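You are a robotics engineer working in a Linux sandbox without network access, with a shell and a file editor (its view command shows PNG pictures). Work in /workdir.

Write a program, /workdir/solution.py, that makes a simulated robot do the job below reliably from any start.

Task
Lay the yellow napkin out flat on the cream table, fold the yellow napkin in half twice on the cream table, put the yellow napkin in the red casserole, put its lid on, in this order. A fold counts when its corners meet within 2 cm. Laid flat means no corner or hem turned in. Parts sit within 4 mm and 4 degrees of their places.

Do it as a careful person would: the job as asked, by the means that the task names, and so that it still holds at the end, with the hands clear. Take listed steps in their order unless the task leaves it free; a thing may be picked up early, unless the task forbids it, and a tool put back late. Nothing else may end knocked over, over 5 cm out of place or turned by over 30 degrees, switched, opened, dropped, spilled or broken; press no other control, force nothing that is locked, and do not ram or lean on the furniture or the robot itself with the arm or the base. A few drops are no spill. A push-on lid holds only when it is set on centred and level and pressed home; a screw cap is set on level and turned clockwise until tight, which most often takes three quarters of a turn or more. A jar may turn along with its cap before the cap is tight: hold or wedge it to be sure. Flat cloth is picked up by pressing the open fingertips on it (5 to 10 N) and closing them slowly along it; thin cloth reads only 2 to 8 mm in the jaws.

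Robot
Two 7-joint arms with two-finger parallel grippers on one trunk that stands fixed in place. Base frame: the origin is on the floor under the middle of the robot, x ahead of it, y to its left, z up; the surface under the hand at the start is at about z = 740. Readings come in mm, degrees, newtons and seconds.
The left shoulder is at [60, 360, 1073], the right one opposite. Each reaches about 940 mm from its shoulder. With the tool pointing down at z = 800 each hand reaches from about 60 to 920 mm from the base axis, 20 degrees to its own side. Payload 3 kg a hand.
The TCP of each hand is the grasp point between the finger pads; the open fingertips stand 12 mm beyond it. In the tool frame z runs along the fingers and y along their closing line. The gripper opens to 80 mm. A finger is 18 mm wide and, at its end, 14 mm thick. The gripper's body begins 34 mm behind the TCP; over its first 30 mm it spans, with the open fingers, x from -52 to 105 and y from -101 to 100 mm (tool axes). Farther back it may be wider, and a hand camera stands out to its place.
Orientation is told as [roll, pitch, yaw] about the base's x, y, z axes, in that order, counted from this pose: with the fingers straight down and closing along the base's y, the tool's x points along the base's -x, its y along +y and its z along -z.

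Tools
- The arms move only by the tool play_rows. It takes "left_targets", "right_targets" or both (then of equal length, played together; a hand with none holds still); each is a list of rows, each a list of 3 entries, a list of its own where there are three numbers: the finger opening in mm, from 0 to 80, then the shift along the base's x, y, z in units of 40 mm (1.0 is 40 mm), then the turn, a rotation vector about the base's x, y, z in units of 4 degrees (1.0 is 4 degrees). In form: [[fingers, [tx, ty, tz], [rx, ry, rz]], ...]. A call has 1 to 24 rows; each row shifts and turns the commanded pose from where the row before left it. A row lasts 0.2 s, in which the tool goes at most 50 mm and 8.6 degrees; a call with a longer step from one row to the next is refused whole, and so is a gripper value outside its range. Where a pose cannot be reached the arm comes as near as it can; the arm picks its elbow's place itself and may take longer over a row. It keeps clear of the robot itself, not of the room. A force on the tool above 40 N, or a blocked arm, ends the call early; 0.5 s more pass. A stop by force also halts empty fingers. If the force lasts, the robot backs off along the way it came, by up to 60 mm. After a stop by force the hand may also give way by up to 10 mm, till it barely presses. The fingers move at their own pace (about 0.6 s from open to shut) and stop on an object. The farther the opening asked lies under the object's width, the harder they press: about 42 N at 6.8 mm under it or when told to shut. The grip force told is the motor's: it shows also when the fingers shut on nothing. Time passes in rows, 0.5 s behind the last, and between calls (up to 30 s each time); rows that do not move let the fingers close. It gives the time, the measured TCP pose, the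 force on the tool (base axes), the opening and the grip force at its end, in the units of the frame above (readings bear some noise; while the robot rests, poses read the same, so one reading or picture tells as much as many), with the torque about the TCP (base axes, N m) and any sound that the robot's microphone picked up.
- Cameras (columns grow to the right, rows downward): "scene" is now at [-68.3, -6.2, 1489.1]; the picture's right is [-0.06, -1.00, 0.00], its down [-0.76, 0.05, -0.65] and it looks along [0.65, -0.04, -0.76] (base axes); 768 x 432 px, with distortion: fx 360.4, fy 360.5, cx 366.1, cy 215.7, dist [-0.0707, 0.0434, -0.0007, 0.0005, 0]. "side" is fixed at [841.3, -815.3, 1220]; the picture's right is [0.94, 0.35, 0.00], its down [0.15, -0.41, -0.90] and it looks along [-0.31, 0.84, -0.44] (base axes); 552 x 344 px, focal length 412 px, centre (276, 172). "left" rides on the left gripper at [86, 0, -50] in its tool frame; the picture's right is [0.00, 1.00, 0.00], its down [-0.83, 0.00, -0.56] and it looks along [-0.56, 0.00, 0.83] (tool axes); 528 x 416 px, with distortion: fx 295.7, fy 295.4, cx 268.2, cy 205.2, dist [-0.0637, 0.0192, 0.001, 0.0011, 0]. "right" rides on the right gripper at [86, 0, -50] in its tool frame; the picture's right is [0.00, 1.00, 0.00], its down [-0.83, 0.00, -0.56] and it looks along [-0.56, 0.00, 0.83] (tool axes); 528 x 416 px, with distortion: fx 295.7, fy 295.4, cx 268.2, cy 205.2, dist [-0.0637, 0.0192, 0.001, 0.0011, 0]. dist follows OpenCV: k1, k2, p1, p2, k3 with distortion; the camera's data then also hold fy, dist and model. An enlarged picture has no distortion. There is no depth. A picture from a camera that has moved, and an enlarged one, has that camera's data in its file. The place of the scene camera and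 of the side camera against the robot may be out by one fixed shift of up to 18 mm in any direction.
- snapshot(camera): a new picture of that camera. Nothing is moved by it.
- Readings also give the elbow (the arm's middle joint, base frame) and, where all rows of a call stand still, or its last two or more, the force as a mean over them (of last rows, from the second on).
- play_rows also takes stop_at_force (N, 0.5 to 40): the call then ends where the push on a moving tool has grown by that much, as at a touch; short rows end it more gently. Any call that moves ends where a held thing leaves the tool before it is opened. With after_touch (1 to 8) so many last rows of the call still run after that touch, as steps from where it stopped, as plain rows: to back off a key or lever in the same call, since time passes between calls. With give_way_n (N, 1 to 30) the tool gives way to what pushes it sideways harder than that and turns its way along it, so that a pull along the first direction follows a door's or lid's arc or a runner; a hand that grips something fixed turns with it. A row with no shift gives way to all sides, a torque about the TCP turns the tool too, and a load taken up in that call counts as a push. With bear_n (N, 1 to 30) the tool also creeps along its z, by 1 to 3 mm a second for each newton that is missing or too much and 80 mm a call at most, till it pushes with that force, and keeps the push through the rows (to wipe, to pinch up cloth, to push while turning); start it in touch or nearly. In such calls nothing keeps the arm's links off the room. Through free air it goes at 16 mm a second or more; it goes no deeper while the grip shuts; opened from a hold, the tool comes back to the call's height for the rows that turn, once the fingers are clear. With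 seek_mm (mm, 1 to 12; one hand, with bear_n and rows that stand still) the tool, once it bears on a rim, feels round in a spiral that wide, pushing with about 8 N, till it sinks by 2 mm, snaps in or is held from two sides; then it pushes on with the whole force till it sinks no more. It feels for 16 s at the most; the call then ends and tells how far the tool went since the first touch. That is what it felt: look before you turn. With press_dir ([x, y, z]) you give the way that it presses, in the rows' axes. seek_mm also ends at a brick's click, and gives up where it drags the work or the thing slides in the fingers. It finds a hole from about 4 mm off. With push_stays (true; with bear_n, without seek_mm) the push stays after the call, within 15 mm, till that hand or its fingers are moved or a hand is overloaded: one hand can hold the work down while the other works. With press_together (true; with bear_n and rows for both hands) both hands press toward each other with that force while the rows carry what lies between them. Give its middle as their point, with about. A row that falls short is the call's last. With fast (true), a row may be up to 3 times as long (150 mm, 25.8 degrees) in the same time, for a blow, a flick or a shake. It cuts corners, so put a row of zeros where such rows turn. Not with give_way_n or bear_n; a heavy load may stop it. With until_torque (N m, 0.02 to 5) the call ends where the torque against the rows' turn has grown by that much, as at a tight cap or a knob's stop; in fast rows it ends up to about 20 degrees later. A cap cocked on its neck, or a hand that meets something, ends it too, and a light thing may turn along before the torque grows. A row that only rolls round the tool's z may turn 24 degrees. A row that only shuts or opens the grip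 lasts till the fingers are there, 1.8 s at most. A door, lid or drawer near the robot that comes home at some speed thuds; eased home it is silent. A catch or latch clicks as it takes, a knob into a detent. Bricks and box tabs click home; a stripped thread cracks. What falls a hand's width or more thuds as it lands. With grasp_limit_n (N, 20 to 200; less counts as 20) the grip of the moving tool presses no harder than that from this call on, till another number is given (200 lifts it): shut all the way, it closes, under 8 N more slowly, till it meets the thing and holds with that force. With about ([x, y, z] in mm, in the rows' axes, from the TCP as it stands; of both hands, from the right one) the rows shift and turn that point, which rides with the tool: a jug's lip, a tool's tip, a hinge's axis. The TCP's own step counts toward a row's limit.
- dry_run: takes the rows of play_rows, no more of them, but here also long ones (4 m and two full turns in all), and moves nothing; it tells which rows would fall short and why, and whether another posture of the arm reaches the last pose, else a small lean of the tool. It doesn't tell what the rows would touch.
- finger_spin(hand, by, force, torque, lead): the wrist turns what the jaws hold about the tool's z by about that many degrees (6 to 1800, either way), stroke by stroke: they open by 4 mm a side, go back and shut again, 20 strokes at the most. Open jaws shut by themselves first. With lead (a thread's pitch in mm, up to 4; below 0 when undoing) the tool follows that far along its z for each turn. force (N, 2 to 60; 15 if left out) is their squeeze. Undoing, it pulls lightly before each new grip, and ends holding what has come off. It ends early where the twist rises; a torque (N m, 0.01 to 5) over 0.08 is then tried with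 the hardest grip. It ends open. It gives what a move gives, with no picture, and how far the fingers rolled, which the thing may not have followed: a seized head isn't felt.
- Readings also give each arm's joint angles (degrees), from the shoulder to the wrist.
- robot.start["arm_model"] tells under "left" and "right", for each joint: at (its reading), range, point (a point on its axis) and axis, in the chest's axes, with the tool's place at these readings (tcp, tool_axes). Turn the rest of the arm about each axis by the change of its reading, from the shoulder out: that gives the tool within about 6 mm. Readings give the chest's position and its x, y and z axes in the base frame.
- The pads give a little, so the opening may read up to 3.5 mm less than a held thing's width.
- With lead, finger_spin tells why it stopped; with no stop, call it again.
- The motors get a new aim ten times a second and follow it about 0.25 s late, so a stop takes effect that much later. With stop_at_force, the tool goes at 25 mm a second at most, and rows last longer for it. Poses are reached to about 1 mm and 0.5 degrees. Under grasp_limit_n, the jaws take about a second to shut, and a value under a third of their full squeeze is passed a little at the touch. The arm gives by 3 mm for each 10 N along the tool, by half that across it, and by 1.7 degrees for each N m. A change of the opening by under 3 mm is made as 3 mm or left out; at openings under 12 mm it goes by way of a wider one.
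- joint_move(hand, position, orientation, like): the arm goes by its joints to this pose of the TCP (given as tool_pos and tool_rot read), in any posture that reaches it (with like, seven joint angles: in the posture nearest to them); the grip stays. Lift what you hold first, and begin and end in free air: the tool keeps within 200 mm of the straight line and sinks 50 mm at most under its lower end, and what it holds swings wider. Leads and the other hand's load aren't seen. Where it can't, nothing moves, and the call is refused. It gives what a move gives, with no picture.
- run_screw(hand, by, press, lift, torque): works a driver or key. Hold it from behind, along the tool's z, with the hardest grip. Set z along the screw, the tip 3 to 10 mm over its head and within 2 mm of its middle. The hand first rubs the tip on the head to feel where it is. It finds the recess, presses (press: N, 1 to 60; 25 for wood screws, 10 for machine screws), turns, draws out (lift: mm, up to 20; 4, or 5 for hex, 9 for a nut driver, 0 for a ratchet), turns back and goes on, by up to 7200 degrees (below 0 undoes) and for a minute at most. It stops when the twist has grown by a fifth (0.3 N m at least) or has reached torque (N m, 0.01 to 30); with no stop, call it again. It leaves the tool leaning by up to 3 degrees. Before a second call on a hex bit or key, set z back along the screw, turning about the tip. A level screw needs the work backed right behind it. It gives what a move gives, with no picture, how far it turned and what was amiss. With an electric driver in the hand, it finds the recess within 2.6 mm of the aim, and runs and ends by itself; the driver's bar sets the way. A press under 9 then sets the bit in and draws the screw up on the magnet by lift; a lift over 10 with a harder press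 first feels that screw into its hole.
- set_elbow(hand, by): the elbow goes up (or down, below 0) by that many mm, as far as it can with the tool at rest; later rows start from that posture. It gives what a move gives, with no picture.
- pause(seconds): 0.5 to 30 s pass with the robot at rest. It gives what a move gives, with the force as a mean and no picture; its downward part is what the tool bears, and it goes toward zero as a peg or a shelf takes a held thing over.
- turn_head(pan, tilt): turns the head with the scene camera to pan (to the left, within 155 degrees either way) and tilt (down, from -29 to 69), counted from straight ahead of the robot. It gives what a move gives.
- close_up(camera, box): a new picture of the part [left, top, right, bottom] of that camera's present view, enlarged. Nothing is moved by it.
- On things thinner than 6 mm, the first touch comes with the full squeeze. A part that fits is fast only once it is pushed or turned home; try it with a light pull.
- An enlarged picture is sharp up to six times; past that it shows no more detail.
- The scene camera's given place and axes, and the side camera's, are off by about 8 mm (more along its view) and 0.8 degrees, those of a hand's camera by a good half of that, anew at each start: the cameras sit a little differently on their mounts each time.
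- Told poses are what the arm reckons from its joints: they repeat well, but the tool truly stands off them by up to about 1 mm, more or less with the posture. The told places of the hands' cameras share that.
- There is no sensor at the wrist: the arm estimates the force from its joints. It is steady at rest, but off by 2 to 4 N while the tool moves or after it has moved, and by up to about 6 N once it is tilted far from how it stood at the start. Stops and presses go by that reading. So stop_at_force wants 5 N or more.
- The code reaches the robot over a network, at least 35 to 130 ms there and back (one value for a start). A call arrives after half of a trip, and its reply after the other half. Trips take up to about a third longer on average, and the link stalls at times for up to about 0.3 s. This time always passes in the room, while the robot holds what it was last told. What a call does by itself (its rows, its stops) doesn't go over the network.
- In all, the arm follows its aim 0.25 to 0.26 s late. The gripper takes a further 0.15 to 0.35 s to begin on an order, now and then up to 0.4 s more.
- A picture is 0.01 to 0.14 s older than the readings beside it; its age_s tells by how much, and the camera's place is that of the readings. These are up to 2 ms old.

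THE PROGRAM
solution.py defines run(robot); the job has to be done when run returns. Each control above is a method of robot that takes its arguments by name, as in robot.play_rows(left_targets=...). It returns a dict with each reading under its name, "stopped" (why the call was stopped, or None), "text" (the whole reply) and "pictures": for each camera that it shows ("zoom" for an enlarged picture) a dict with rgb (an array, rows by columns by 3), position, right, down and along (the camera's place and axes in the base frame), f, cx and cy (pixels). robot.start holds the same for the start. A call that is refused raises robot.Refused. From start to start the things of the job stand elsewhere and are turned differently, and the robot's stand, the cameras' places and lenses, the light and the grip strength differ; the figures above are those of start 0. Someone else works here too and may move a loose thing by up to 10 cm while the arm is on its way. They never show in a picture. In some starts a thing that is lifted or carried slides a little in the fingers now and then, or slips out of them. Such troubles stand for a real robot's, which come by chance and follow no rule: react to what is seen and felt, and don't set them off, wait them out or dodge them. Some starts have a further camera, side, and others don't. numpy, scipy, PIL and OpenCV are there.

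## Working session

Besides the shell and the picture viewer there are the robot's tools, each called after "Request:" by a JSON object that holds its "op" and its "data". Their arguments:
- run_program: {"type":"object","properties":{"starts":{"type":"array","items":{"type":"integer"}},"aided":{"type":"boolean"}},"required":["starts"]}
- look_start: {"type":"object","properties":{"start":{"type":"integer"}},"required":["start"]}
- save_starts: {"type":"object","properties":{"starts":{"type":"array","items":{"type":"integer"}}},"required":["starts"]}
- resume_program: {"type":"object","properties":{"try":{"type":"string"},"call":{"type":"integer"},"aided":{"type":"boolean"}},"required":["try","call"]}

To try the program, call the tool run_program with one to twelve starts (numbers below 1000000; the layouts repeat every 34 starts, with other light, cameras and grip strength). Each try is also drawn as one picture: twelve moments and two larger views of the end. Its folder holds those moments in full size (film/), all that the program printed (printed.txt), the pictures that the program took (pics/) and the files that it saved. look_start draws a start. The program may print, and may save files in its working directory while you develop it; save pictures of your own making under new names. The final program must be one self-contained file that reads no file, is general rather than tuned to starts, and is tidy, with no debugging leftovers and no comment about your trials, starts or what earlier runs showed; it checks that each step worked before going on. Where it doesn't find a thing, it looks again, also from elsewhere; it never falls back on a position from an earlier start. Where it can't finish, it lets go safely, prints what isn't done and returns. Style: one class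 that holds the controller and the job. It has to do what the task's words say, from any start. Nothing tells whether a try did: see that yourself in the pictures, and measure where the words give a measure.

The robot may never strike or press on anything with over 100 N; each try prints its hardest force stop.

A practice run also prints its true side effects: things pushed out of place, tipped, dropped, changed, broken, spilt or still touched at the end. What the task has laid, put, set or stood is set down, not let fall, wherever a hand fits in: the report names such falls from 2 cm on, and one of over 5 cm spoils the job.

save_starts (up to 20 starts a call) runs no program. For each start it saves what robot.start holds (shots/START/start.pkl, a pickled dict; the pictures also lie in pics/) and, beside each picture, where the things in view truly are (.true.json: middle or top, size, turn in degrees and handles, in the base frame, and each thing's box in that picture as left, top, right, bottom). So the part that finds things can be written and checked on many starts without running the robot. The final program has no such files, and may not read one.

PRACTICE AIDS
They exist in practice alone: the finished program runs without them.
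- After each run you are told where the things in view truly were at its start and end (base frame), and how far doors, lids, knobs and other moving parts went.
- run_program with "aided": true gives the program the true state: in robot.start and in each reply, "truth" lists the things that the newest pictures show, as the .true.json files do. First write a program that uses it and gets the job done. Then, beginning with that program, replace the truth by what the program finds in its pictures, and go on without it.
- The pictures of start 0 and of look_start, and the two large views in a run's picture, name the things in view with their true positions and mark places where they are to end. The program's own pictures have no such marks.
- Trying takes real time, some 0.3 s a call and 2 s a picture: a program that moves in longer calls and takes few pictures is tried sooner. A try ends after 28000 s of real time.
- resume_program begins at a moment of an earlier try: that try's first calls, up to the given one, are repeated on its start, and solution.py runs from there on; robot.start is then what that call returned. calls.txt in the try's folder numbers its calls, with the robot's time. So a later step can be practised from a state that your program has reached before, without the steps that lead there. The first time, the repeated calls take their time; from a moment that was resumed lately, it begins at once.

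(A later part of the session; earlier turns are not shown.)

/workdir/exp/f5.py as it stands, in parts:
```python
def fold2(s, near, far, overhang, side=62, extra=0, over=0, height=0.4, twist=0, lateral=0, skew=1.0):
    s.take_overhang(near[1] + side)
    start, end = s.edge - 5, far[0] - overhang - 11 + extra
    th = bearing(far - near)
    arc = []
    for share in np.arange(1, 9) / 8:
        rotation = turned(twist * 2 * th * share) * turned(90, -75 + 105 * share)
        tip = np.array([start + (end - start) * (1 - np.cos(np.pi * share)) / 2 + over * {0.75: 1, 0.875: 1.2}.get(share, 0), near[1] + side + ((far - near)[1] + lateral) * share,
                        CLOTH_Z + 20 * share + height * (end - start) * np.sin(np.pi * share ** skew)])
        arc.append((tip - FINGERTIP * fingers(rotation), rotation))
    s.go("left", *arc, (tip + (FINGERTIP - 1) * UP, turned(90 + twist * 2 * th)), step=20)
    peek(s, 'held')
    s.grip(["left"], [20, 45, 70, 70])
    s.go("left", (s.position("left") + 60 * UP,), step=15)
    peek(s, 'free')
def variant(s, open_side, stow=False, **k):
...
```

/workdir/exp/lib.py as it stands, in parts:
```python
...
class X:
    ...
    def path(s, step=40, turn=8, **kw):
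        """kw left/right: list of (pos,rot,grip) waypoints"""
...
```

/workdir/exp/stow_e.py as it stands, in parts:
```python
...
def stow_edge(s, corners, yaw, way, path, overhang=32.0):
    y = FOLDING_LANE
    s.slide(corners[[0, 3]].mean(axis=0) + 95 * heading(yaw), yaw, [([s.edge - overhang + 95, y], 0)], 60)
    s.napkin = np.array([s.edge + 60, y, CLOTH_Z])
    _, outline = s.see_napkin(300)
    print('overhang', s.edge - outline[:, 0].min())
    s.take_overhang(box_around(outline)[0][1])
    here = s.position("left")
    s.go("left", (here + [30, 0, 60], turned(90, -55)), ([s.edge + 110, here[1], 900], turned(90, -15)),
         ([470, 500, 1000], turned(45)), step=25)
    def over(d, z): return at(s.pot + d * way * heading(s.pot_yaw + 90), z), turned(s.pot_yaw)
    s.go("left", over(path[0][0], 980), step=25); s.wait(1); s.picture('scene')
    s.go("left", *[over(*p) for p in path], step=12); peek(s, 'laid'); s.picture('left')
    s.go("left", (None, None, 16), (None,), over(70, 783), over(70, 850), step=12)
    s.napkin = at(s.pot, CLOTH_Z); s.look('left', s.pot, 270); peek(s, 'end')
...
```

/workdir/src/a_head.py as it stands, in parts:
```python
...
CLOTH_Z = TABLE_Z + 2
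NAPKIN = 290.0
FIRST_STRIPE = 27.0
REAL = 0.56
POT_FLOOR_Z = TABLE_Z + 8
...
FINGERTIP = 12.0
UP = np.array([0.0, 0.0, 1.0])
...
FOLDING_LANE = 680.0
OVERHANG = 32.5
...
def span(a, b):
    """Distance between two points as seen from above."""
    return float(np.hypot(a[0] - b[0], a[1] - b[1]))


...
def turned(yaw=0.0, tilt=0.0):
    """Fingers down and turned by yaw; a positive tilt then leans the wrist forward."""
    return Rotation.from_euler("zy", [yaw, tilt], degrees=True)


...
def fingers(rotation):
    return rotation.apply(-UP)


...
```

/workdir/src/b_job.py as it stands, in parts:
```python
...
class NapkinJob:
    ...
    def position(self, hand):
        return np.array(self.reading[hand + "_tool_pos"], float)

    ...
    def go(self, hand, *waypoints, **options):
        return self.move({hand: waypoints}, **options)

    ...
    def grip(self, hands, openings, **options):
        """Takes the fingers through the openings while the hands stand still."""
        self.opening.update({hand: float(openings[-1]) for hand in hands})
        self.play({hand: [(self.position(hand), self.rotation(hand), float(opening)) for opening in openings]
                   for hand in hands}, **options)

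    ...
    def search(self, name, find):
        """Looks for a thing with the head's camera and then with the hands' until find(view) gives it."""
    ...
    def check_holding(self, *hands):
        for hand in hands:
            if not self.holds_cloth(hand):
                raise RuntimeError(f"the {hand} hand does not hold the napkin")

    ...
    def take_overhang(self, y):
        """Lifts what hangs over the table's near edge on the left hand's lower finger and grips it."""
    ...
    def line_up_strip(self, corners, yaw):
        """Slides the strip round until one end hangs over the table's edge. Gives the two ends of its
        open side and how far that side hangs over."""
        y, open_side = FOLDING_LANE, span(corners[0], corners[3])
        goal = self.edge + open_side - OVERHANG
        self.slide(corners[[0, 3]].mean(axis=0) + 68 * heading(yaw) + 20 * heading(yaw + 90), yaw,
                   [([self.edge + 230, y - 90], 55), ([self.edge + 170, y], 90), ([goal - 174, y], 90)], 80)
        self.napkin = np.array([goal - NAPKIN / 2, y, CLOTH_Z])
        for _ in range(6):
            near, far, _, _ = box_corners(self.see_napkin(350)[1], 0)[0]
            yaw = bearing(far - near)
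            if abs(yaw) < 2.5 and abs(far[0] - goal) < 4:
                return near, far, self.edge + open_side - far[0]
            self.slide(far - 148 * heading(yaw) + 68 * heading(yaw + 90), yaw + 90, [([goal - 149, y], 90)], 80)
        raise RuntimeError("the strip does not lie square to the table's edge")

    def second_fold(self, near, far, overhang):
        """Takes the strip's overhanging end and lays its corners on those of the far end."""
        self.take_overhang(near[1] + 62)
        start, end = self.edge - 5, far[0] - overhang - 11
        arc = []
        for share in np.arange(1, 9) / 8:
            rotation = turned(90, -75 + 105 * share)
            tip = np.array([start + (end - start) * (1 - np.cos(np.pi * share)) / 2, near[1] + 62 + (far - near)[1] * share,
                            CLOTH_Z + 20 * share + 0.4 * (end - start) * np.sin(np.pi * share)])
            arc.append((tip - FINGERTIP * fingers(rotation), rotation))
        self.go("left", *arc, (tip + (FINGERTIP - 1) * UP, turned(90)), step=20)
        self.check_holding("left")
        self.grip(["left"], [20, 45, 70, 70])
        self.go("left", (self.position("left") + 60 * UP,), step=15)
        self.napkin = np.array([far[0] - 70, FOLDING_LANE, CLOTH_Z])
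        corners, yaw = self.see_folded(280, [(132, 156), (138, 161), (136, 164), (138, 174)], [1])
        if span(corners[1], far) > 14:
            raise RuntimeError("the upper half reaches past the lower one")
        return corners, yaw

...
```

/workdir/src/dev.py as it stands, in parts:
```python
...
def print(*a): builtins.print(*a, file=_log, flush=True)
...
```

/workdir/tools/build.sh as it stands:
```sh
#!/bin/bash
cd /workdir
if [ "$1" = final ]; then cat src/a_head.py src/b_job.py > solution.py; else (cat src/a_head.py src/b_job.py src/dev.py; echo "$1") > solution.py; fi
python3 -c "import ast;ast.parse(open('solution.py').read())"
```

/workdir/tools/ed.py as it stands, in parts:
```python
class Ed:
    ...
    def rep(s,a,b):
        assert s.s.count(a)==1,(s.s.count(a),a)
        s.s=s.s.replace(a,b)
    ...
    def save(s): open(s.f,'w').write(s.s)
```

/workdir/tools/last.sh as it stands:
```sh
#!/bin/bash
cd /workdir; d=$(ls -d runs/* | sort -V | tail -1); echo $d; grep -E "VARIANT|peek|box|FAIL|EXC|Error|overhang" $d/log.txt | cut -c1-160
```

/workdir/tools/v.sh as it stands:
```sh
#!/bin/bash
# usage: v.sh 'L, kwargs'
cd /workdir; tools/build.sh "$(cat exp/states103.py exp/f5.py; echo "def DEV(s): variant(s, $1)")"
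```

```bash
cd /workdir && cat > tools/tab3.py <<'EOF'
import re, sys, glob, numpy as np
rows = []
for run in sys.argv[1:]:
  for d in sorted(glob.glob(f'runs/{run}_*')):
    L = open(d + '/log.txt').read().split('\n')
    edge = [float(re.search(r"'edge': ([\d.]+)", l)[1]) for l in L if l.startswith('STATE')][0]
    st = {}
    for i, l in enumerate(L):
        m = re.match(r'  pic \d+ call \d+ (\w+) .* all (\d+) oc (.*)', l)
        if not m: continue
        oc = np.array(eval(m[3])); b = re.match(r'  box (\[\[.*\]\]) \[(.*)\]', L[i + 1])
        box = b and np.array(eval(b[1]))
        st[m[1]] = oc, box, int(m[2])
        if m[1] == 'second_fold' and 'first_fold' in st:
            o1, b1, _ = st['first_fold']; o2, b2, _ = st['line_up_strip']
            far = np.argsort(-o2[:, 0])[:2]; near = np.argsort(o2[:, 0])[:2]
            far = far[np.argsort(oc[far, 2], kind='stable')]; near = near[np.argsort(o2[near, 2], kind='stable')][::-1]
            idx = [*far, *near]; o = oc[idx]; rel = o[1:, :2] - o[0, :2]; o1 = o1[idx]; o2 = o2[idx]
            Lm = np.linalg.norm(b1[0] - b1[3]); Lf = np.linalg.norm(b1[1] - b1[2]); th = np.degrees(np.arctan2(*(b2[1] - b2[0])[::-1]))
            n = np.linalg.norm
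            e = 250 if edge < 280 else 300
            skew = b2[2][0] - b2[1][0] + 148 * np.sin(np.radians(th))
            print(d[5:], f'edge {edge - e:.1f} Lm {Lm:.0f} Lfold {Lf:.0f} Lbot {n(o1[0] - o1[3]):.0f} Ltop {n(o1[1] - o1[2]):.0f} c0 {o2[0, 0] - e} far {b2[1][0] - e} farfold {b2[2][0] - e} near {b2[0][0] - e} {b2[3][0] - e} th {th:+.1f} skew {skew:+.0f} end {2 * b2[1][0] - edge - Lm - 11 - e:.0f} c2 {o2[2, 0] - e},{o2[2, 2] - 740} c3 {o2[3, 0] - e},{o2[3, 2] - 740}', 'rel', rel.tolist(), 'all', m[2])
            break
EOF
python3 tools/tab3.py 100 103
```

```text
100_start138 edge 3.0 Lm 301 Lfold 304 Lbot 298 Ltop 291 c0 271 far 273 farfold 266 near -12 -6 th +0.0 skew -7 end 231 c2 -21,-11 c3 -18,-17 rel [[-4, 1], [-3, 4], [-6, -4]] all 9
100_start139 edge 2.5 Lm 299 Lfold 305 Lbot 297 Ltop 290 c0 269 far 270 farfold 264 near -13 -14 th -0.4 skew -7 end 227 c2 -20,-14 c3 -21,-17 rel [[-2, 1], [-7, 4], [-9, -3]] all 10
100_start140 edge 5.0 Lm 304 Lfold 308 Lbot 296 Ltop 291 c0 273 far 277 farfold 275 near -16 -14 th -2.2 skew -8 end 234 c2 -22,-5 c3 -19,-11 rel [[-4, 0], [-9, -1], [-22, -10]] all 24
100_start141 edge 3.5 Lm 299 Lfold 308 Lbot 297 Ltop 290 c0 270 far 271 farfold 266 near -12 -6 th +0.2 skew -4 end 228 c2 -19,-13 c3 -19,-17 rel [[-4, 3], [-5, 6], [-4, -1]] all 8
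100_start142 edge 3.5 Lm 302 Lfold 306 Lbot 299 Ltop 290 c0 269 far 272 farfold 265 near -9 -6 th -0.4 skew -8 end 227 c2 -21,-13 c3 -23,-17 rel [[-3, 2], [4, 3], [1, -6]] all 10
100_start143 edge 3.5 Lm 300 Lfold 304 Lbot 297 Ltop 291 c0 269 far 271 farfold 267 near -14 -18 th -0.2 skew -5 end 227 c2 -21,-14 c3 -20,-18 rel [[-2, 0], [-5, 5], [-10, -3]] all 11
100_start144 edge 4.0 Lm 304 Lfold 305 Lbot 298 Ltop 293 c0 275 far 278 farfold 271 near -15 -5 th -1.0 skew -10 end 237 c2 -22,-8 c3 -20,-11 rel [[-6, 2], [-2, -2], [-13, -9]] all 16
100_start145 edge 3.5 Lm 303 Lfold 305 Lbot 299 Ltop 290 c0 273 far 275 farfold 265 near -10 -4 th -0.4 skew -11 end 232 c2 -21,-12 c3 -20,-15 rel [[-7, 3], [-4, 2], [-8, -6]] all 10
100_start146 edge 4.5 Lm 299 Lfold 305 Lbot 296 Ltop 291 c0 267 far 270 farfold 269 near -9 -5 th -1.0 skew -4 end 225 c2 -20,-14 c3 -20,-19 rel [[-1, 0], [-5, 6], [-8, -2]] all 9
100_start147 edge 4.0 Lm 302 Lfold 303 Lbot 297 Ltop 291 c0 270 far 273 farfold 265 near -6 -4 th +0.2 skew -7 end 229 c2 -20,-15 c3 -19,-17 rel [[-5, 2], [-2, 8], [-7, -2]] all 11
100_start148 edge 4.5 Lm 301 Lfold 305 Lbot 296 Ltop 288 c0 270 far 273 farfold 266 near -14 -4 th +0.2 skew -6 end 229 c2 -20,-12 c3 -19,-17 rel [[-5, 0], [-3, 3], [-7, -5]] all 9
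100_start149 edge 3.5 Lm 299 Lfold 306 Lbot 297 Ltop 292 c0 269 far 271 farfold 266 near -11 -6 th -0.2 skew -6 end 228 c2 -19,-13 c3 -18,-18 rel [[-2, 0], [-6, 6], [-8, -2]] all 9
103_start132 edge 2.0 Lm 300 Lfold 304 Lbot 297 Ltop 289 c0 265 far 265 farfold 261 near -9 -5 th +0.0 skew -4 end 217 c2 -21,-17 c3 -18,-23 rel [[-5, 0], [-9, 5], [-17, -4]] all 18
103_start138 edge 3.0 Lm 301 Lfold 305 Lbot 300 Ltop 292 c0 268 far 269 farfold 263 near -8 -4 th +0.4 skew -5 end 223 c2 -21,-17 c3 -18,-23 rel [[-4, 3], [-7, 10], [-10, 3]] all 12
103_start140 edge 4.5 Lm 303 Lfold 305 Lbot 298 Ltop 292 c0 271 far 272 farfold 271 near -16 -10 th -2.2 skew -7 end 225 c2 -23,-10 c3 -20,-16 rel [[-4, 2], [-12, 0], [-24, -5]] all 25
103_start141 edge 3.0 Lm 300 Lfold 307 Lbot 295 Ltop 290 c0 267 far 268 farfold 265 near -9 -5 th -0.4 skew -4 end 222 c2 -23,-15 c3 -20,-19 rel [[-5, 2], [-9, 1], [-20, -5]] all 21
103_start142 edge 3.5 Lm 301 Lfold 307 Lbot 296 Ltop 288 c0 267 far 270 farfold 266 near -12 -5 th -0.8 skew -6 end 224 c2 -23,-14 c3 -22,-18 rel [[-4, 3], [-5, 1], [-11, -7]] all 13
103_start150 edge 5.0 Lm 301 Lfold 306 Lbot 299 Ltop 291 c0 271 far 274 farfold 266 near -5 -3 th +0.4 skew -7 end 231 c2 -20,-13 c3 -18,-18 rel [[-5, 1], [-4, 4], [-7, -4]] all 9
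103_start151 edge 4.0 Lm 300 Lfold 305 Lbot 297 Ltop 290 c0 267 far 270 farfold 264 near -5 -4 th +0.4 skew -5 end 225 c2 -20,-17 c3 -19,-21 rel [[-4, 0], [-1, 8], [-5, -1]] all 10
103_start152 edge 4.5 Lm 306 Lfold 300 Lbot 300 Ltop 289 c0 273 far 278 farfold 274 near -16 -31 th -0.8 skew -6 end 234 c2 -19,-10 c3 -23,-11 rel [[-6, -3], [-19, -10], [-2, 4]] all 22
103_start153 edge 3.0 Lm 301 Lfold 304 Lbot 296 Ltop 290 c0 267 far 271 farfold 262 near -8 -5 th +0.4 skew -8 end 227 c2 -22,-15 c3 -18,-20 rel [[-4, -1], [-3, 3], [-7, -5]] all 9
103_start154 edge 3.0 Lm 303 Lfold 304 Lbot 297 Ltop 288 c0 267 far 270 farfold 265 near -12 -6 th -1.4 skew -9 end 223 c2 -23,-16 c3 -22,-18 rel [[-8, 2], [-9, 1], [-21, -5]] all 22
103_start155 edge 3.5 Lm 306 Lfold 304 Lbot 299 Ltop 292 c0 276 far 278 farfold 267 near -13 -6 th +0.0 skew -11 end 235 c2 -19,-12 c3 -18,-13 rel [[-8, 3], [-5, 3], [-11, -4]] all 12
```

```bash
cd /workdir && python3 - <<'EOF'
s = open('exp/f5.py').read()
s = s.replace('twist * 2 * th', 'twist')
open('exp/f5.py', 'w').write(s)
EOF
tools/v.sh '300, twist=5, extra=0'
```

```text
(no output)
```

Request:
{"op": "resume_program", "data": {"try": "103_start140", "call": 110, "aided": true}}

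```text
start 140: the program ran to its end; ended at 251 s after 12 calls; force stops 0; side effects: none; picture: runs/120_start140/film.png
truly, at the start (base frame, mm): yellow napkin middle [685.0, -290.0, 745.0], its own corners [[603.0, -281.0, 741.0], [506.0, -380.0, 743.0], [699.0, -228.0, 743.0], [880.0, -235.0, 755.0]], 53% lying open; cream table top [647.0, 345.0, 740.0], turned -90.0 degrees; hot box top [415.0, -20.0, 748.0], turned -90.0 degrees; red casserole lid middle [742.0, 46.0, 763.0], turned -30.0 degrees; red casserole middle [415.0, -20.0, 775.0], turned -90.0 degrees
truly, at the end (base frame, mm): yellow napkin middle [448.0, 674.0, 743.0], its own corners [[521.0, 603.0, 741.0], [517.0, 605.0, 742.0], [513.0, 604.0, 742.0], [504.0, 598.0, 745.0]], 27% lying open; cream table top [647.0, 345.0, 740.0], turned -90.0 degrees; hot box top [415.0, -20.0, 748.0], turned -90.0 degrees; red casserole lid middle [742.0, 46.0, 763.0], turned -30.0 degrees
```

```bash
cd /workdir && tools/last.sh; tools/v.sh '300, side=45'
```

```text
runs/120_start140
VARIANT {'twist': 5, 'extra': 0}
  box [[235, 615], [523, 603], [522, 751], [240, 763]] [289. 148. 283. 148.] 0.975
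take_overhang 6 240  gaps 2.2 79.9 L [234.  676.8 746.2] R [ 429.9 -481.1 1060.4]
  peek 9 held all 50 L [480. 666. 773.] 2.2 oc0 [521, 603, 741] rel [[-4, 2, 1], [-28, 4, 38], [-34, 0, 37]]
  peek 12 free all 18 L [480. 666. 832.] 70.3 oc0 [521, 603, 741] rel [[-4, 2, 1], [-8, 1, 1], [-17, -5, 4]]
```

Request:
{"op": "resume_program", "data": {"try": "103_start140", "call": 110, "aided": true}}

```text
start 140: the program ran to its end; ended at 251 s after 12 calls; force stops 0; side effects: none; picture: runs/121_start140/film.png
truly, at the start (base frame, mm): yellow napkin middle [685.0, -290.0, 745.0], its own corners [[603.0, -281.0, 741.0], [506.0, -380.0, 743.0], [699.0, -228.0, 743.0], [880.0, -235.0, 755.0]], 53% lying open; cream table top [647.0, 345.0, 740.0], turned -90.0 degrees; hot box top [415.0, -20.0, 748.0], turned -90.0 degrees; red casserole lid middle [742.0, 46.0, 763.0], turned -30.0 degrees; red casserole middle [415.0, -20.0, 775.0], turned -90.0 degrees
truly, at the end (base frame, mm): yellow napkin middle [450.0, 673.0, 743.0], its own corners [[521.0, 603.0, 741.0], [517.0, 605.0, 742.0], [515.0, 603.0, 742.0], [511.0, 598.0, 745.0]], 27% lying open; cream table top [647.0, 345.0, 740.0], turned -90.0 degrees; hot box top [415.0, -20.0, 748.0], turned -90.0 degrees; red casserole lid middle [742.0, 46.0, 763.0], turned -30.0 degrees
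```

```bash
cd /workdir && tools/last.sh; tools/v.sh '300, over=14'
```

```text
runs/121_start140
VARIANT {'side': 45}
  box [[235, 615], [523, 603], [522, 751], [240, 763]] [289. 148. 283. 148.] 0.975
take_overhang 6 240  gaps 2.2 79.9 L [234.2 659.1 746. ] R [ 429.8 -481.2 1060.4]
  peek 9 held all 62 L [480. 650. 772.] 2.2 oc0 [521, 603, 741] rel [[-4, 2, 1], [-31, 7, 42], [-45, 2, 43]]
  peek 12 free all 11 L [480. 649. 832.] 70.3 oc0 [521, 603, 741] rel [[-4, 2, 1], [-6, 0, 1], [-10, -5, 4]]
```

Request:
{"op": "resume_program", "data": {"try": "103_start140", "call": 110, "aided": true}}

```text
start 140: the program ran to its end; ended at 251 s after 12 calls; force stops 0; side effects: none; picture: runs/122_start140/film.png
truly, at the start (base frame, mm): yellow napkin middle [685.0, -290.0, 745.0], its own corners [[603.0, -281.0, 741.0], [506.0, -380.0, 743.0], [699.0, -228.0, 743.0], [880.0, -235.0, 755.0]], 53% lying open; cream table top [647.0, 345.0, 740.0], turned -90.0 degrees; hot box top [415.0, -20.0, 748.0], turned -90.0 degrees; red casserole lid middle [742.0, 46.0, 763.0], turned -30.0 degrees; red casserole middle [415.0, -20.0, 775.0], turned -90.0 degrees
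truly, at the end (base frame, mm): yellow napkin middle [454.0, 673.0, 744.0], its own corners [[526.0, 603.0, 741.0], [522.0, 605.0, 742.0], [439.0, 607.0, 752.0], [427.0, 609.0, 752.0]], 24% lying open; cream table top [647.0, 345.0, 740.0], turned -90.0 degrees; hot box top [415.0, -20.0, 748.0], turned -90.0 degrees; red casserole lid middle [742.0, 46.0, 763.0], turned -30.0 degrees
```

```bash
cd /workdir && tools/last.sh
```

```text
runs/122_start140
VARIANT {'over': 14}
  box [[235, 615], [523, 603], [522, 751], [240, 763]] [289. 148. 283. 148.] 0.975
take_overhang 6 240  gaps 2.2 79.9 L [234.  676.8 746.2] R [ 429.9 -481.1 1060.4]
  peek 9 held all 67 L [480. 666. 773.] 2.2 oc0 [526, 603, 741] rel [[-4, 2, 1], [-32, 4, 39], [-50, 4, 45]]
  peek 12 free all 99 L [480. 665. 832.] 70.3 oc0 [526, 603, 741] rel [[-4, 2, 1], [-87, 4, 11], [-99, 6, 11]]
```

```bash
cd /workdir && python3 - <<'EOF'
s = open('exp/f5.py').read()
s = s.replace('''    s.grip(["left"], [20, 45, 70, 70])
    s.go("left", (s.position("left") + 60 * UP,), step=15)
''', '''    here = s.position("left")
    s.go("left", (None, None, 14), (here + [12, 0, 0], None, 36), (here + [28, 0, 0], None, 60), (here + [42, 0, 4],), (here + [46, 0, 60],), step=16)
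''')
open('exp/f5.py', 'w').write(s)
EOF
tools/v.sh '300, side=46, stow=True'
```

```text
(no output)
```

Request:
{"op": "resume_program", "data": {"try": "103_start140", "call": 110, "aided": true}}

```text
start 140: the program ran to its end; ended at 299 s after 34 calls; force stops 0; side effects: none; picture: runs/123_start140/film.png
truly, at the start (base frame, mm): yellow napkin middle [685.0, -290.0, 745.0], its own corners [[603.0, -281.0, 741.0], [506.0, -380.0, 743.0], [699.0, -228.0, 743.0], [880.0, -235.0, 755.0]], 53% lying open; cream table top [647.0, 345.0, 740.0], turned -90.0 degrees; hot box top [415.0, -20.0, 748.0], turned -90.0 degrees; red casserole lid middle [742.0, 46.0, 763.0], turned -30.0 degrees; red casserole middle [415.0, -20.0, 775.0], turned -90.0 degrees
truly, at the end (base frame, mm): yellow napkin middle [419.0, -19.0, 752.0], its own corners [[349.0, -84.0, 749.0], [357.0, -92.0, 749.0], [355.0, -93.0, 749.0], [352.0, -94.0, 751.0]], 28% lying open; cream table top [647.0, 345.0, 740.0], turned -90.0 degrees; hot box top [415.0, -20.0, 748.0], turned -90.0 degrees; red casserole lid middle [742.0, 46.0, 763.0], turned -30.0 degrees; red casserole middle [415.0, -20.0, 775.0], turned -90.0 degrees
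```

```bash
cd /workdir && tools/last.sh
```

```text
runs/123_start140
VARIANT {'side': 46}
  box [[234, 615], [523, 603], [522, 751], [240, 763]] [289. 148. 283. 148.] 0.974
take_overhang 6 240  gaps 2.2 79.9 L [234.6 660.8 746.6] R [ 429.9 -481.1 1060.4]
  peek 9 held all 65 L [480. 650. 774.] 2.2 oc0 [521, 603, 741] rel [[-4, 2, 1], [-37, 4, 43], [-49, 4, 43]]
  peek 11 free all 11 L [526. 650. 833.] 59.9 oc0 [521, 603, 741] rel [[-4, 2, 1], [-6, 0, 1], [-10, -5, 4]]
  box [[374, 598], [520, 596], [535, 752], [377, 753]] [146. 156. 157. 155.] 0.967
  box [[227, 599], [373, 600], [384, 756], [227, 757]] [146. 157. 157. 157.] 0.96
  overhang 27.45359349422438 32.02486482242918 -0.7987136840820312
take_overhang 23 274  gaps 3.3 79.9 L [234.4 678.  746.7] R [ 429.8 -480.8 1060.6]
  box [[351, -95], [500, -99], [487, 53], [339, 54]] [150. 153. 148. 150.] 0.967
  peek 34 pot all 11 L [471. -20. 998.] 79.5 oc0 [349, -84, 749] rel [[8, -8, 0], [6, -9, 0], [3, -10, 2]]
```

Request:
{"op": "resume_program", "data": {"try": "103_start141", "call": 110, "aided": true}}

```text
start 141: the program ran to its end; ended at 294 s after 34 calls; force stops 0; side effects: none; picture: runs/124_start141/film.png
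truly, at the start (base frame, mm): yellow napkin middle [658.0, -383.0, 745.0], its own corners [[579.0, -384.0, 741.0], [490.0, -491.0, 742.0], [665.0, -319.0, 743.0], [848.0, -306.0, 751.0]], 54% lying open; cream table top [647.0, 245.0, 740.0], turned -90.0 degrees; hot box top [415.0, -120.0, 748.0], turned -90.0 degrees; red casserole lid middle [789.0, -56.0, 763.0], turned 97.0 degrees; red casserole middle [415.0, -120.0, 775.0], turned -90.0 degrees
truly, at the end (base frame, mm): yellow napkin middle [415.0, -121.0, 752.0], its own corners [[346.0, -186.0, 749.0], [354.0, -193.0, 749.0], [352.0, -194.0, 750.0], [344.0, -192.0, 751.0]], 27% lying open; cream table top [647.0, 245.0, 740.0], turned -90.0 degrees; hot box top [415.0, -120.0, 748.0], turned -90.0 degrees; red casserole lid middle [789.0, -56.0, 763.0], turned 97.0 degrees; red casserole middle [415.0, -120.0, 775.0], turned -90.0 degrees
```

```bash
cd /workdir && tools/last.sh
```

```text
runs/124_start141
VARIANT {'side': 46}
  box [[240, 613], [518, 612], [515, 759], [244, 762]] [278. 148. 270. 149.] 0.987
take_overhang 6 236  gaps 2.4 79.9 L [232.8 659.3 746.8] R [ 430.  -479.  1059.3]
  peek 9 held all 58 L [473. 658. 773.] 2.4 oc0 [517, 612, 743] rel [[-4, 2, 0], [-37, 3, 40], [-43, 0, 40]]
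  peek 11 free all 15 L [518. 658. 833.] 59.8 oc0 [517, 612, 741] rel [[-4, 2, 1], [-7, 1, 1], [-14, -6, 3]]
  box [[368, 602], [519, 605], [520, 761], [366, 757]] [151. 156. 154. 155.] 0.945
  box [[225, 602], [374, 602], [379, 756], [227, 759]] [150. 155. 152. 157.] 0.945
  overhang 27.44317063092342 29.532840998115034 -1.4902572631835938
take_overhang 23 269  gaps 3.6 79.9 L [233.2 679.9 746.1] R [ 430.  -479.1 1059.2]
  box [[345, -196], [495, -201], [487, -46], [334, -44]] [150. 155. 153. 152.] 0.941
  peek 34 pot all 10 L [ 470. -120.  998.] 79.9 oc0 [346, -186, 749] rel [[8, -7, 0], [6, -8, 1], [-2, -6, 2]]
```

Request:
{"op": "resume_program", "data": {"try": "103_start150", "call": 110, "aided": true}}

```text
start 150: the program ran to its end; ended at 298 s after 34 calls; force stops 0; side effects: none; picture: runs/125_start150/film.png
truly, at the start (base frame, mm): yellow napkin middle [658.0, -376.0, 746.0], its own corners [[583.0, -369.0, 741.0], [479.0, -465.0, 742.0], [668.0, -311.0, 745.0], [856.0, -323.0, 750.0]], 54% lying open; cream table top [648.0, 245.0, 740.0], turned -90.0 degrees; hot box top [415.0, -120.0, 748.0], turned -90.0 degrees; red casserole lid middle [731.0, -25.0, 763.0], turned 42.0 degrees; red casserole middle [415.0, -120.0, 775.0], turned -90.0 degrees
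truly, at the end (base frame, mm): yellow napkin middle [417.0, -114.0, 753.0], its own corners [[351.0, -181.0, 749.0], [362.0, -192.0, 749.0], [360.0, -194.0, 749.0], [356.0, -197.0, 752.0]], 27% lying open; cream table top [648.0, 245.0, 740.0], turned -90.0 degrees; hot box top [415.0, -120.0, 748.0], turned -90.0 degrees; red casserole lid middle [731.0, -25.0, 763.0], turned 42.0 degrees; red casserole middle [415.0, -120.0, 775.0], turned -90.0 degrees
```

```bash
cd /workdir && tools/last.sh
```

```text
runs/125_start150
VARIANT {'side': 46}
  box [[245, 610], [524, 612], [516, 760], [247, 758]] [278. 148. 270. 148.] 0.987
take_overhang 6 235  gaps 2.2 79.7 L [234.8 656.4 746.6] R [ 430.6 -479.1 1059.7]
  peek 9 held all 58 L [482. 658. 773.] 2.2 oc0 [521, 613, 741] rel [[-5, 2, 1], [-35, 3, 40], [-39, 0, 43]]
  peek 11 free all 8 L [528. 658. 832.] 60.2 oc0 [521, 613, 741] rel [[-5, 1, 1], [-2, 3, 1], [-5, -5, 3]]
  box [[375, 601], [522, 609], [531, 762], [376, 758]] [148. 153. 155. 157.] 0.979
  box [[227, 595], [373, 603], [382, 755], [229, 752]] [147. 152. 153. 157.] 0.981
  overhang 27.150711822735985 32.24195469098652 0.04815303906798363
take_overhang 23 273  gaps 3.5 79.7 L [234.9 674.  746.5] R [ 430.7 -478.8 1059.7]
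  box [[355, -198], [510, -190], [483, -42], [332, -46]] [155. 150. 151. 153.] 0.965
  peek 34 pot all 17 L [ 471. -121.  997.] 80.0 oc0 [351, -181, 749] rel [[11, -11, 0], [9, -13, 0], [5, -16, 3]]
```

```bash
cd /workdir && cp src/b_job.py exp/b_job_117.py && cat tools/ed.py && python3 - <<'EOF'
import sys; sys.path.insert(0, 'tools')
from ed import Ed
e = Ed('src/a_head.py')
e.rep('NAPKIN = 290.0\n', 'NAPKIN = 290.0\nSTRIP = 300.0\n')
e.save()
e = Ed('src/b_job.py')
e.rep('''        """Slides the strip round until one end hangs over the table's edge. Gives the two ends of its
        open side and how far that side hangs over."""
        y, open_side = FOLDING_LANE, span(corners[0], corners[3])
        goal = self.edge + open_side - OVERHANG
''', '''        """Slides the strip round until one end hangs over the table's edge; gives the two ends of its open side."""
        y, goal = FOLDING_LANE, self.edge + STRIP - OVERHANG
''')
e.rep('return near, far, self.edge + open_side - far[0]', 'return near, far')
e.rep('''    def second_fold(self, near, far, overhang):
        """Takes the strip's overhanging end and lays its corners on those of the far end."""
        self.take_overhang(near[1] + 62)
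        start, end = self.edge - 5, far[0] - overhang - 11
        arc = []
        for share in np.arange(1, 9) / 8:
            rotation = turned(90, -75 + 105 * share)
            tip = np.array([start + (end - start) * (1 - np.cos(np.pi * share)) / 2, near[1] + 62 + (far - near)[1] * share,
                            CLOTH_Z + 20 * share + 0.4 * (end - start) * np.sin(np.pi * share)])
            arc.append((tip - FINGERTIP * fingers(rotation), rotation))
        self.go("left", *arc, (tip + (FINGERTIP - 1) * UP, turned(90)), step=20)
        self.check_holding("left")
        self.grip(["left"], [20, 45, 70, 70])
        self.go("left", (self.position("left") + 60 * UP,), step=15)
''', '''    def second_fold(self, near, far):
        """Takes the strip's overhanging end near its corners and lays them on those of the far end.
        As the hand opens, its rear finger tips the pinched hem forward."""
        y, overhang = near[1] + 45, self.edge + STRIP - far[0]
        self.take_overhang(y)
        start, end = self.edge - 5, far[0] - overhang - 12
        arc = []
        for share in np.arange(1, 9) / 8:
            rotation = turned(90, -75 + 105 * share)
            tip = np.array([start + (end - start) * (1 - np.cos(np.pi * share)) / 2, y + (far - near)[1] * share,
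                            CLOTH_Z + 20 * share + 0.4 * (end - start) * np.sin(np.pi * share)])
            arc.append((tip - FINGERTIP * fingers(rotation), rotation))
        self.go("left", *arc, (tip + (FINGERTIP - 1) * UP, turned(90)), step=20)
        self.check_holding("left")
        here = self.position("left")
        self.go("left", (None, None, 14), (here + [12, 0, 0], None, 36), (here + [28, 0, 0], None, 60),
                (here + [42, 0, 4],), (here + [46, 0, 60],), step=16)
''')
e.save()
EOF
tools/build.sh ''
```

```text
class Ed:
    def __init__(s,f): s.f=f; s.s=open(f).read()
    def rep(s,a,b):
        assert s.s.count(a)==1,(s.s.count(a),a)
        s.s=s.s.replace(a,b)
    def between(s,a,b,new):
        assert s.s.count(a)==1,(s.s.count(a),a)
        i=s.s.index(a); j=s.s.index(b,i); s.s=s.s[:i]+new+s.s[j:]
    def save(s): open(s.f,'w').write(s.s)
```

Request:
{"op": "run_program", "data": {"starts": [156,157,158,159,160,161,162,163,164,165,166,167], "aided": true}}

```text
start 156: the program ran to its end; ended at 341 s after 159 calls; force stops 0; side effects: none; picture: runs/126_start156/film.png
truly, at the start (base frame, mm): yellow napkin middle [664.0, -279.0, 746.0], its own corners [[581.0, -280.0, 741.0], [495.0, -388.0, 743.0], [684.0, -219.0, 742.0], [849.0, -196.0, 752.0]], 56% lying open; cream table top [647.0, 345.0, 740.0], turned -90.0 degrees; hot box top [415.0, -20.0, 748.0], turned -90.0 degrees; red casserole lid middle [751.0, 80.0, 763.0], turned -31.0 degrees; red casserole middle [415.0, -20.0, 775.0], turned -90.0 degrees
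truly, at the end (base frame, mm): yellow napkin middle [417.0, -20.0, 752.0], its own corners [[345.0, -78.0, 749.0], [358.0, -98.0, 749.0], [361.0, -99.0, 749.0], [359.0, -104.0, 751.0]], 28% lying open; cream table top [647.0, 345.0, 740.0], turned -90.0 degrees; hot box top [415.0, -20.0, 748.0], turned -90.0 degrees; red casserole lid middle [415.0, -21.0, 824.0], turned 0.0 degrees

start 157: the program ran to its end; ended at 342 s after 158 calls; force stops 0; side effects: none; picture: runs/126_start157/film.png
truly, at the start (base frame, mm): yellow napkin middle [695.0, -236.0, 746.0], its own corners [[625.0, -239.0, 741.0], [523.0, -340.0, 742.0], [701.0, -169.0, 747.0], [887.0, -166.0, 749.0]], 54% lying open; cream table top [647.0, 395.0, 740.0], turned -90.0 degrees; hot box top [415.0, 30.0, 748.0], turned -90.0 degrees; red casserole lid middle [719.0, 99.0, 763.0], turned 153.0 degrees; red casserole middle [415.0, 30.0, 775.0], turned -90.0 degrees
truly, at the end (base frame, mm): yellow napkin middle [416.0, 29.0, 752.0], its own corners [[342.0, -35.0, 749.0], [351.0, -41.0, 749.0], [357.0, -46.0, 749.0], [348.0, -43.0, 750.0]], 27% lying open; cream table top [647.0, 395.0, 740.0], turned -90.0 degrees; hot box top [415.0, 30.0, 748.0], turned -90.0 degrees; red casserole lid middle [417.0, 30.0, 824.0], turned -180.0 degrees

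start 158: the program ran to its end; ended at 330 s after 158 calls; force stops 0; side effects: none; picture: runs/126_start158/film.png
truly, at the start (base frame, mm): yellow napkin middle [732.0, -225.0, 746.0], its own corners [[667.0, -249.0, 741.0], [575.0, -351.0, 742.0], [735.0, -163.0, 743.0], [906.0, -118.0, 749.0]], 55% lying open; cream table top [697.0, 395.0, 740.0], turned -90.0 degrees; hot box top [465.0, 30.0, 748.0], turned -90.0 degrees; red casserole lid middle [819.0, 113.0, 763.0], turned 107.0 degrees; red casserole middle [465.0, 30.0, 775.0], turned -90.0 degrees
truly, at the end (base frame, mm): yellow napkin middle [466.0, 28.0, 752.0], its own corners [[395.0, -35.0, 749.0], [397.0, -42.0, 749.0], [402.0, -42.0, 750.0], [399.0, -45.0, 753.0]], 27% lying open; cream table top [697.0, 395.0, 740.0], turned -90.0 degrees; red casserole lid middle [467.0, 29.0, 824.0], turned 90.0 degrees

start 159: the program ran to its end; ended at 365 s after 172 calls; force stops 0; side effects: none; picture: runs/126_start159/film.png
truly, at the start (base frame, mm): yellow napkin middle [615.0, -298.0, 746.0], its own corners [[543.0, -300.0, 741.0], [440.0, -396.0, 743.0], [624.0, -232.0, 748.0], [809.0, -233.0, 749.0]], 53% lying open; cream table top [647.0, 295.0, 740.0], turned -90.0 degrees; hot box top [415.0, -70.0, 748.0], turned -90.0 degrees; red casserole lid middle [707.0, 50.0, 763.0], turned -16.0 degrees; red casserole middle [415.0, -70.0, 775.0], turned -90.0 degrees
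truly, at the end (base frame, mm): yellow napkin middle [414.0, -72.0, 752.0], its own corners [[340.0, -135.0, 749.0], [344.0, -139.0, 749.0], [351.0, -141.0, 750.0], [344.0, -142.0, 752.0]], 27% lying open; cream table top [647.0, 295.0, 740.0], turned -90.0 degrees; red casserole lid middle [416.0, -70.0, 824.0], turned 0.0 degrees

start 160: the program ran to its end; ended at 352 s after 168 calls; force stops 0; side effects: none; picture: runs/126_start160/film.png
truly, at the start (base frame, mm): yellow napkin middle [662.0, -316.0, 746.0], its own corners [[588.0, -314.0, 741.0], [484.0, -407.0, 741.0], [669.0, -252.0, 743.0], [859.0, -259.0, 749.0]], 53% lying open; cream table top [647.0, 345.0, 740.0], turned -90.0 degrees; hot box top [415.0, -20.0, 748.0], turned -90.0 degrees; red casserole lid middle [715.0, 78.0, 763.0], turned -143.0 degrees; red casserole middle [415.0, -20.0, 775.0], turned -90.0 degrees
truly, at the end (base frame, mm): yellow napkin middle [416.0, -21.0, 751.0], its own corners [[343.0, -82.0, 749.0], [350.0, -92.0, 749.0], [356.0, -96.0, 750.0], [348.0, -95.0, 755.0]], 27% lying open; cream table top [647.0, 345.0, 740.0], turned -90.0 degrees; red casserole lid middle [415.0, -19.0, 824.0], turned 180.0 degrees

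start 161: the program ran to its end; ended at 355 s after 159 calls; force stops 0; side effects: none; picture: runs/126_start161/film.png
truly, at the start (base frame, mm): yellow napkin middle [592.0, -322.0, 746.0], its own corners [[514.0, -317.0, 741.0], [412.0, -409.0, 742.0], [606.0, -266.0, 742.0], [786.0, -260.0, 751.0]], 55% lying open; cream table top [647.0, 295.0, 740.0], turned -90.0 degrees; hot box top [415.0, -70.0, 748.0], turned -90.0 degrees; red casserole lid middle [765.0, 23.0, 763.0], turned -116.0 degrees; red casserole middle [415.0, -70.0, 775.0], turned -90.0 degrees
truly, at the end (base frame, mm): yellow napkin middle [418.0, -74.0, 752.0], its own corners [[345.0, -140.0, 749.0], [350.0, -147.0, 749.0], [361.0, -149.0, 751.0], [355.0, -146.0, 756.0]], 28% lying open; cream table top [647.0, 295.0, 740.0], turned -90.0 degrees; hot box top [415.0, -70.0, 748.0], turned -90.0 degrees; red casserole lid middle [416.0, -71.0, 824.0], turned -90.0 degrees

start 162: the program ran to its end; ended at 377 s after 182 calls; force stops 0; side effects: none; picture: runs/126_start162/film.png
truly, at the start (base frame, mm): yellow napkin middle [703.0, -290.0, 746.0], its own corners [[626.0, -291.0, 741.0], [526.0, -385.0, 744.0], [720.0, -225.0, 754.0], [898.0, -235.0, 751.0]], 52% lying open; cream table top [647.0, 345.0, 740.0], turned -90.0 degrees; hot box top [415.0, -20.0, 748.0], turned -90.0 degrees; red casserole lid middle [793.0, 101.0, 763.0], turned -105.0 degrees; red casserole middle [415.0, -20.0, 775.0], turned -90.0 degrees
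truly, at the end (base frame, mm): yellow napkin middle [417.0, -21.0, 752.0], its own corners [[344.0, -81.0, 749.0], [350.0, -93.0, 749.0], [355.0, -92.0, 750.0], [350.0, -94.0, 756.0]], 27% lying open; cream table top [647.0, 345.0, 740.0], turned -90.0 degrees; red casserole lid middle [415.0, -21.0, 824.0], turned -90.0 degrees

start 163: the program ran to its end; ended at 340 s after 157 calls; force stops 0; side effects: none; picture: runs/126_start163/film.png
truly, at the start (base frame, mm): yellow napkin middle [718.0, -347.0, 746.0], its own corners [[643.0, -336.0, 741.0], [536.0, -429.0, 741.0], [720.0, -281.0, 744.0], [919.0, -304.0, 750.0]], 52% lying open; cream table top [697.0, 295.0, 740.0], turned -90.0 degrees; hot box top [465.0, -70.0, 748.0], turned -90.0 degrees; red casserole lid middle [784.0, -72.0, 763.0], turned -146.0 degrees; red casserole middle [465.0, -70.0, 775.0], turned -90.0 degrees
truly, at the end (base frame, mm): yellow napkin middle [465.0, -66.0, 754.0], its own corners [[400.0, -132.0, 749.0], [408.0, -140.0, 749.0], [414.0, -148.0, 750.0], [401.0, -143.0, 751.0]], 26% lying open; cream table top [697.0, 295.0, 740.0], turned -90.0 degrees; hot box top [465.0, -70.0, 748.0], turned -90.0 degrees; red casserole lid middle [467.0, -69.0, 824.0], turned -179.0 degrees

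start 164: the program ran to its end; ended at 348 s after 169 calls; force stops 0; side effects: none; picture: runs/126_start164/film.png
truly, at the start (base frame, mm): yellow napkin middle [594.0, -199.0, 746.0], its own corners [[525.0, -214.0, 741.0], [439.0, -328.0, 744.0], [596.0, -132.0, 749.0], [773.0, -102.0, 749.0]], 54% lying open; cream table top [647.0, 445.0, 740.0], turned -90.0 degrees; hot box top [415.0, 80.0, 748.0], turned -90.0 degrees; red casserole lid middle [724.0, 94.0, 763.0], turned -12.0 degrees
truly, at the end (base frame, mm): yellow napkin middle [415.0, 83.0, 753.0], its own corners [[347.0, 18.0, 749.0], [355.0, 9.0, 749.0], [351.0, 6.0, 749.0], [347.0, 9.0, 754.0]], 26% lying open; cream table top [647.0, 445.0, 740.0], turned -90.0 degrees; red casserole lid middle [416.0, 78.0, 824.0], turned -1.0 degrees

start 165: the program ran to its end; ended at 961 s after 444 calls; force stops 1, the hardest at 40 N; side effects: none; picture: runs/126_start165/film.png
truly, at the start (base frame, mm): yellow napkin middle [631.0, -338.0, 746.0], its own corners [[557.0, -325.0, 741.0], [437.0, -385.0, 742.0], [657.0, -279.0, 744.0], [834.0, -319.0, 751.0]], 53% lying open; cream table top [647.0, 295.0, 740.0], turned -90.0 degrees; hot box top [415.0, -70.0, 748.0], turned -90.0 degrees; red casserole lid middle [738.0, -52.0, 763.0], turned -50.0 degrees; red casserole middle [415.0, -70.0, 775.0], turned -90.0 degrees
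truly, at the end (base frame, mm): yellow napkin middle [417.0, -66.0, 753.0], its own corners [[349.0, -139.0, 749.0], [349.0, -142.0, 749.0], [341.0, -136.0, 752.0], [354.0, -127.0, 749.0]], 28% lying open; cream table top [647.0, 295.0, 740.0], turned -90.0 degrees; hot box top [415.0, -70.0, 748.0], turned -90.0 degrees; red casserole lid middle [414.0, -69.0, 824.0], turned -90.0 degrees

start 166: the program ran to its end; ended at 348 s after 157 calls; force stops 0; side effects: none; picture: runs/126_start166/film.png
truly, at the start (base frame, mm): yellow napkin middle [648.0, -277.0, 746.0], its own corners [[575.0, -267.0, 741.0], [466.0, -361.0, 741.0], [655.0, -213.0, 743.0], [848.0, -229.0, 749.0]], 54% lying open; cream table top [647.0, 345.0, 740.0], turned -90.0 degrees; hot box top [415.0, -20.0, 748.0], turned -90.0 degrees; red casserole lid middle [747.0, 2.0, 763.0], turned 171.0 degrees; red casserole middle [415.0, -20.0, 775.0], turned -90.0 degrees
truly, at the end (base frame, mm): yellow napkin middle [417.0, -24.0, 752.0], its own corners [[346.0, -86.0, 749.0], [351.0, -95.0, 749.0], [358.0, -98.0, 750.0], [350.0, -95.0, 752.0]], 28% lying open; cream table top [647.0, 345.0, 740.0], turned -90.0 degrees; hot box top [415.0, -20.0, 748.0], turned -90.0 degrees; red casserole lid middle [413.0, -19.0, 824.0], turned 180.0 degrees

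start 167: the program ran to its end; ended at 345 s after 158 calls; force stops 0; side effects: none; picture: runs/126_start167/film.png
truly, at the start (base frame, mm): yellow napkin middle [675.0, -213.0, 746.0], its own corners [[602.0, -225.0, 741.0], [518.0, -339.0, 743.0], [681.0, -147.0, 747.0], [855.0, -118.0, 749.0]], 54% lying open; cream table top [697.0, 395.0, 740.0], turned -90.0 degrees; hot box top [465.0, 30.0, 748.0], turned -90.0 degrees; red casserole lid middle [755.0, 92.0, 763.0], turned 91.0 degrees; red casserole middle [465.0, 30.0, 775.0], turned -90.0 degrees
truly, at the end (base frame, mm): yellow napkin middle [466.0, 29.0, 752.0], its own corners [[395.0, -32.0, 749.0], [403.0, -46.0, 749.0], [405.0, -43.0, 750.0], [398.0, -43.0, 757.0]], 27% lying open; cream table top [697.0, 395.0, 740.0], turned -90.0 degrees; red casserole lid middle [466.0, 29.0, 824.0], turned 90.0 degrees
```

```bash
cd /workdir; cat > tools/tab4.py <<'EOF'
import re, sys, glob, numpy as np
for run in sys.argv[1:]:
  for d in sorted(glob.glob(f'runs/{run}_*')):
    L = open(d + '/log.txt').read().split('\n')
    out = ''
    for i, l in enumerate(L):
        if l.startswith('FAIL'): out += '\n      ' + l[:110]
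        m = re.match(r'  pic \d+ call (\d+) (\w+) .* pair (\d+) all (\d+) oc (.*)', l)
        if not m: continue
        oc = np.array(eval(m[5])); b = re.match(r'  box (\[\[.*\]\]) \[(.*)\]', L[i + 1]); box = b and np.array(eval(b[1]))
        if m[2] == 'first_fold': out += f'\n   f1 {m[3]}'
        if m[2] == 'line_up_strip':
            o2 = oc; th = np.degrees(np.arctan2(*(box[1] - box[0])[::-1]))
        if m[2] == 'second_fold':
            far = np.argsort(-o2[:, 0])[:2]; near = np.argsort(o2[:, 0])[:2]
            far = far[np.argsort(oc[far, 2], kind='stable')]; near = near[np.argsort(-o2[near, 2], kind='stable')]
            idx = [*far, *near]; o = oc[idx]
            out += f' th {th:+.1f} f2 {m[4]} {(o[1:, :2] - o[0, :2]).tolist()} {L[i + 2].strip()}'
        if m[2] == 'inpot':
            o = oc[idx]; r = o[1:, :2] - o[0, :2]
            gap = [x for x in L[:i] if x.startswith('take_overhang')][-1].split('gaps')[1].split()[0]
            out += f' gap {gap} POT {m[4]} {np.c_[-r[:, 1], r[:, 0]].tolist()}'
    print(d[5:], out.replace(', ', ','))
EOF
python3 tools/tab4.py 126
```

```text
126_start156 
   f1 8 th +0.6 f2 10 [[-5,0],[-9,3],[-9,-4]] tops [12] gap 3.2 POT 30 [[20,13],[21,16],[26,14]]
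126_start157 
   f1 11 th +0.0 f2 14 [[-9,4],[-10,7],[-14,-1]] tops [16] gap 3.2 POT 19 [[6,9],[11,15],[8,6]]
126_start158 
   f1 7 th +0.0 f2 12 [[-3,-1],[-9,3],[-11,-3]] tops [13] gap 3.2 POT 11 [[7,2],[7,7],[10,4]]
126_start159 
   f1 7 th -0.4 f2 11 [[-4,0],[-5,6],[-10,-1]] tops [13] gap 3.6 POT 13 [[4,4],[6,11],[6,5]]
126_start160 
   f1 8 th -0.4 f2 12 [[-5,1],[-7,3],[-11,-5]] tops [13] gap 3.2 POT 19 [[10,7],[14,13],[13,5]]
126_start161 
   f1 5 th +0.6 f2 19 [[-4,2],[-2,10],[-18,1]] tops [18] gap 3.9 POT 18 [[7,5],[9,16],[6,10]]
126_start162 
   f1 6 th +0.2 f2 10 [[-3,0],[-5,7],[-9,-1]] tops [12] gap 3.2 POT 16 [[12,6],[11,11],[13,6]]
126_start163 
   f1 8 th +0.0 f2 10 [[-6,2],[-1,8],[-7,0]] tops [9] gap 3.1 POT 21 [[8,8],[15,15],[11,1]]
126_start164 
   f1 6 th -0.4 f2 15 [[-6,2],[-5,2],[-14,-4]] tops [13] gap 3.4 POT 13 [[9,8],[12,4],[9,0]]
126_start165 
   f1 7
      FAIL lay_flat 188 382 RuntimeError('the napkin does not lie flat')
   f1 11
      FAIL first_fold 308 651 RuntimeError("the fold's corners do not meet")
   f1 6 th +1.2 f2 11 [[-4,1],[-9,4],[-10,2]] tops [9] gap 2.9 POT 16 [[-12,5],[3,0],[-3,-8]]
126_start166 
   f1 7 th +0.2 f2 15 [[-5,0],[-4,6],[-14,-3]] tops [17] gap 3.4 POT 17 [[9,5],[12,12],[9,4]]
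126_start167 
   f1 5 th +0.2 f2 14 [[-2,0],[-7,4],[-12,-5]] tops [14] gap 3.1 POT 16 [[14,8],[11,10],[11,3]]
```

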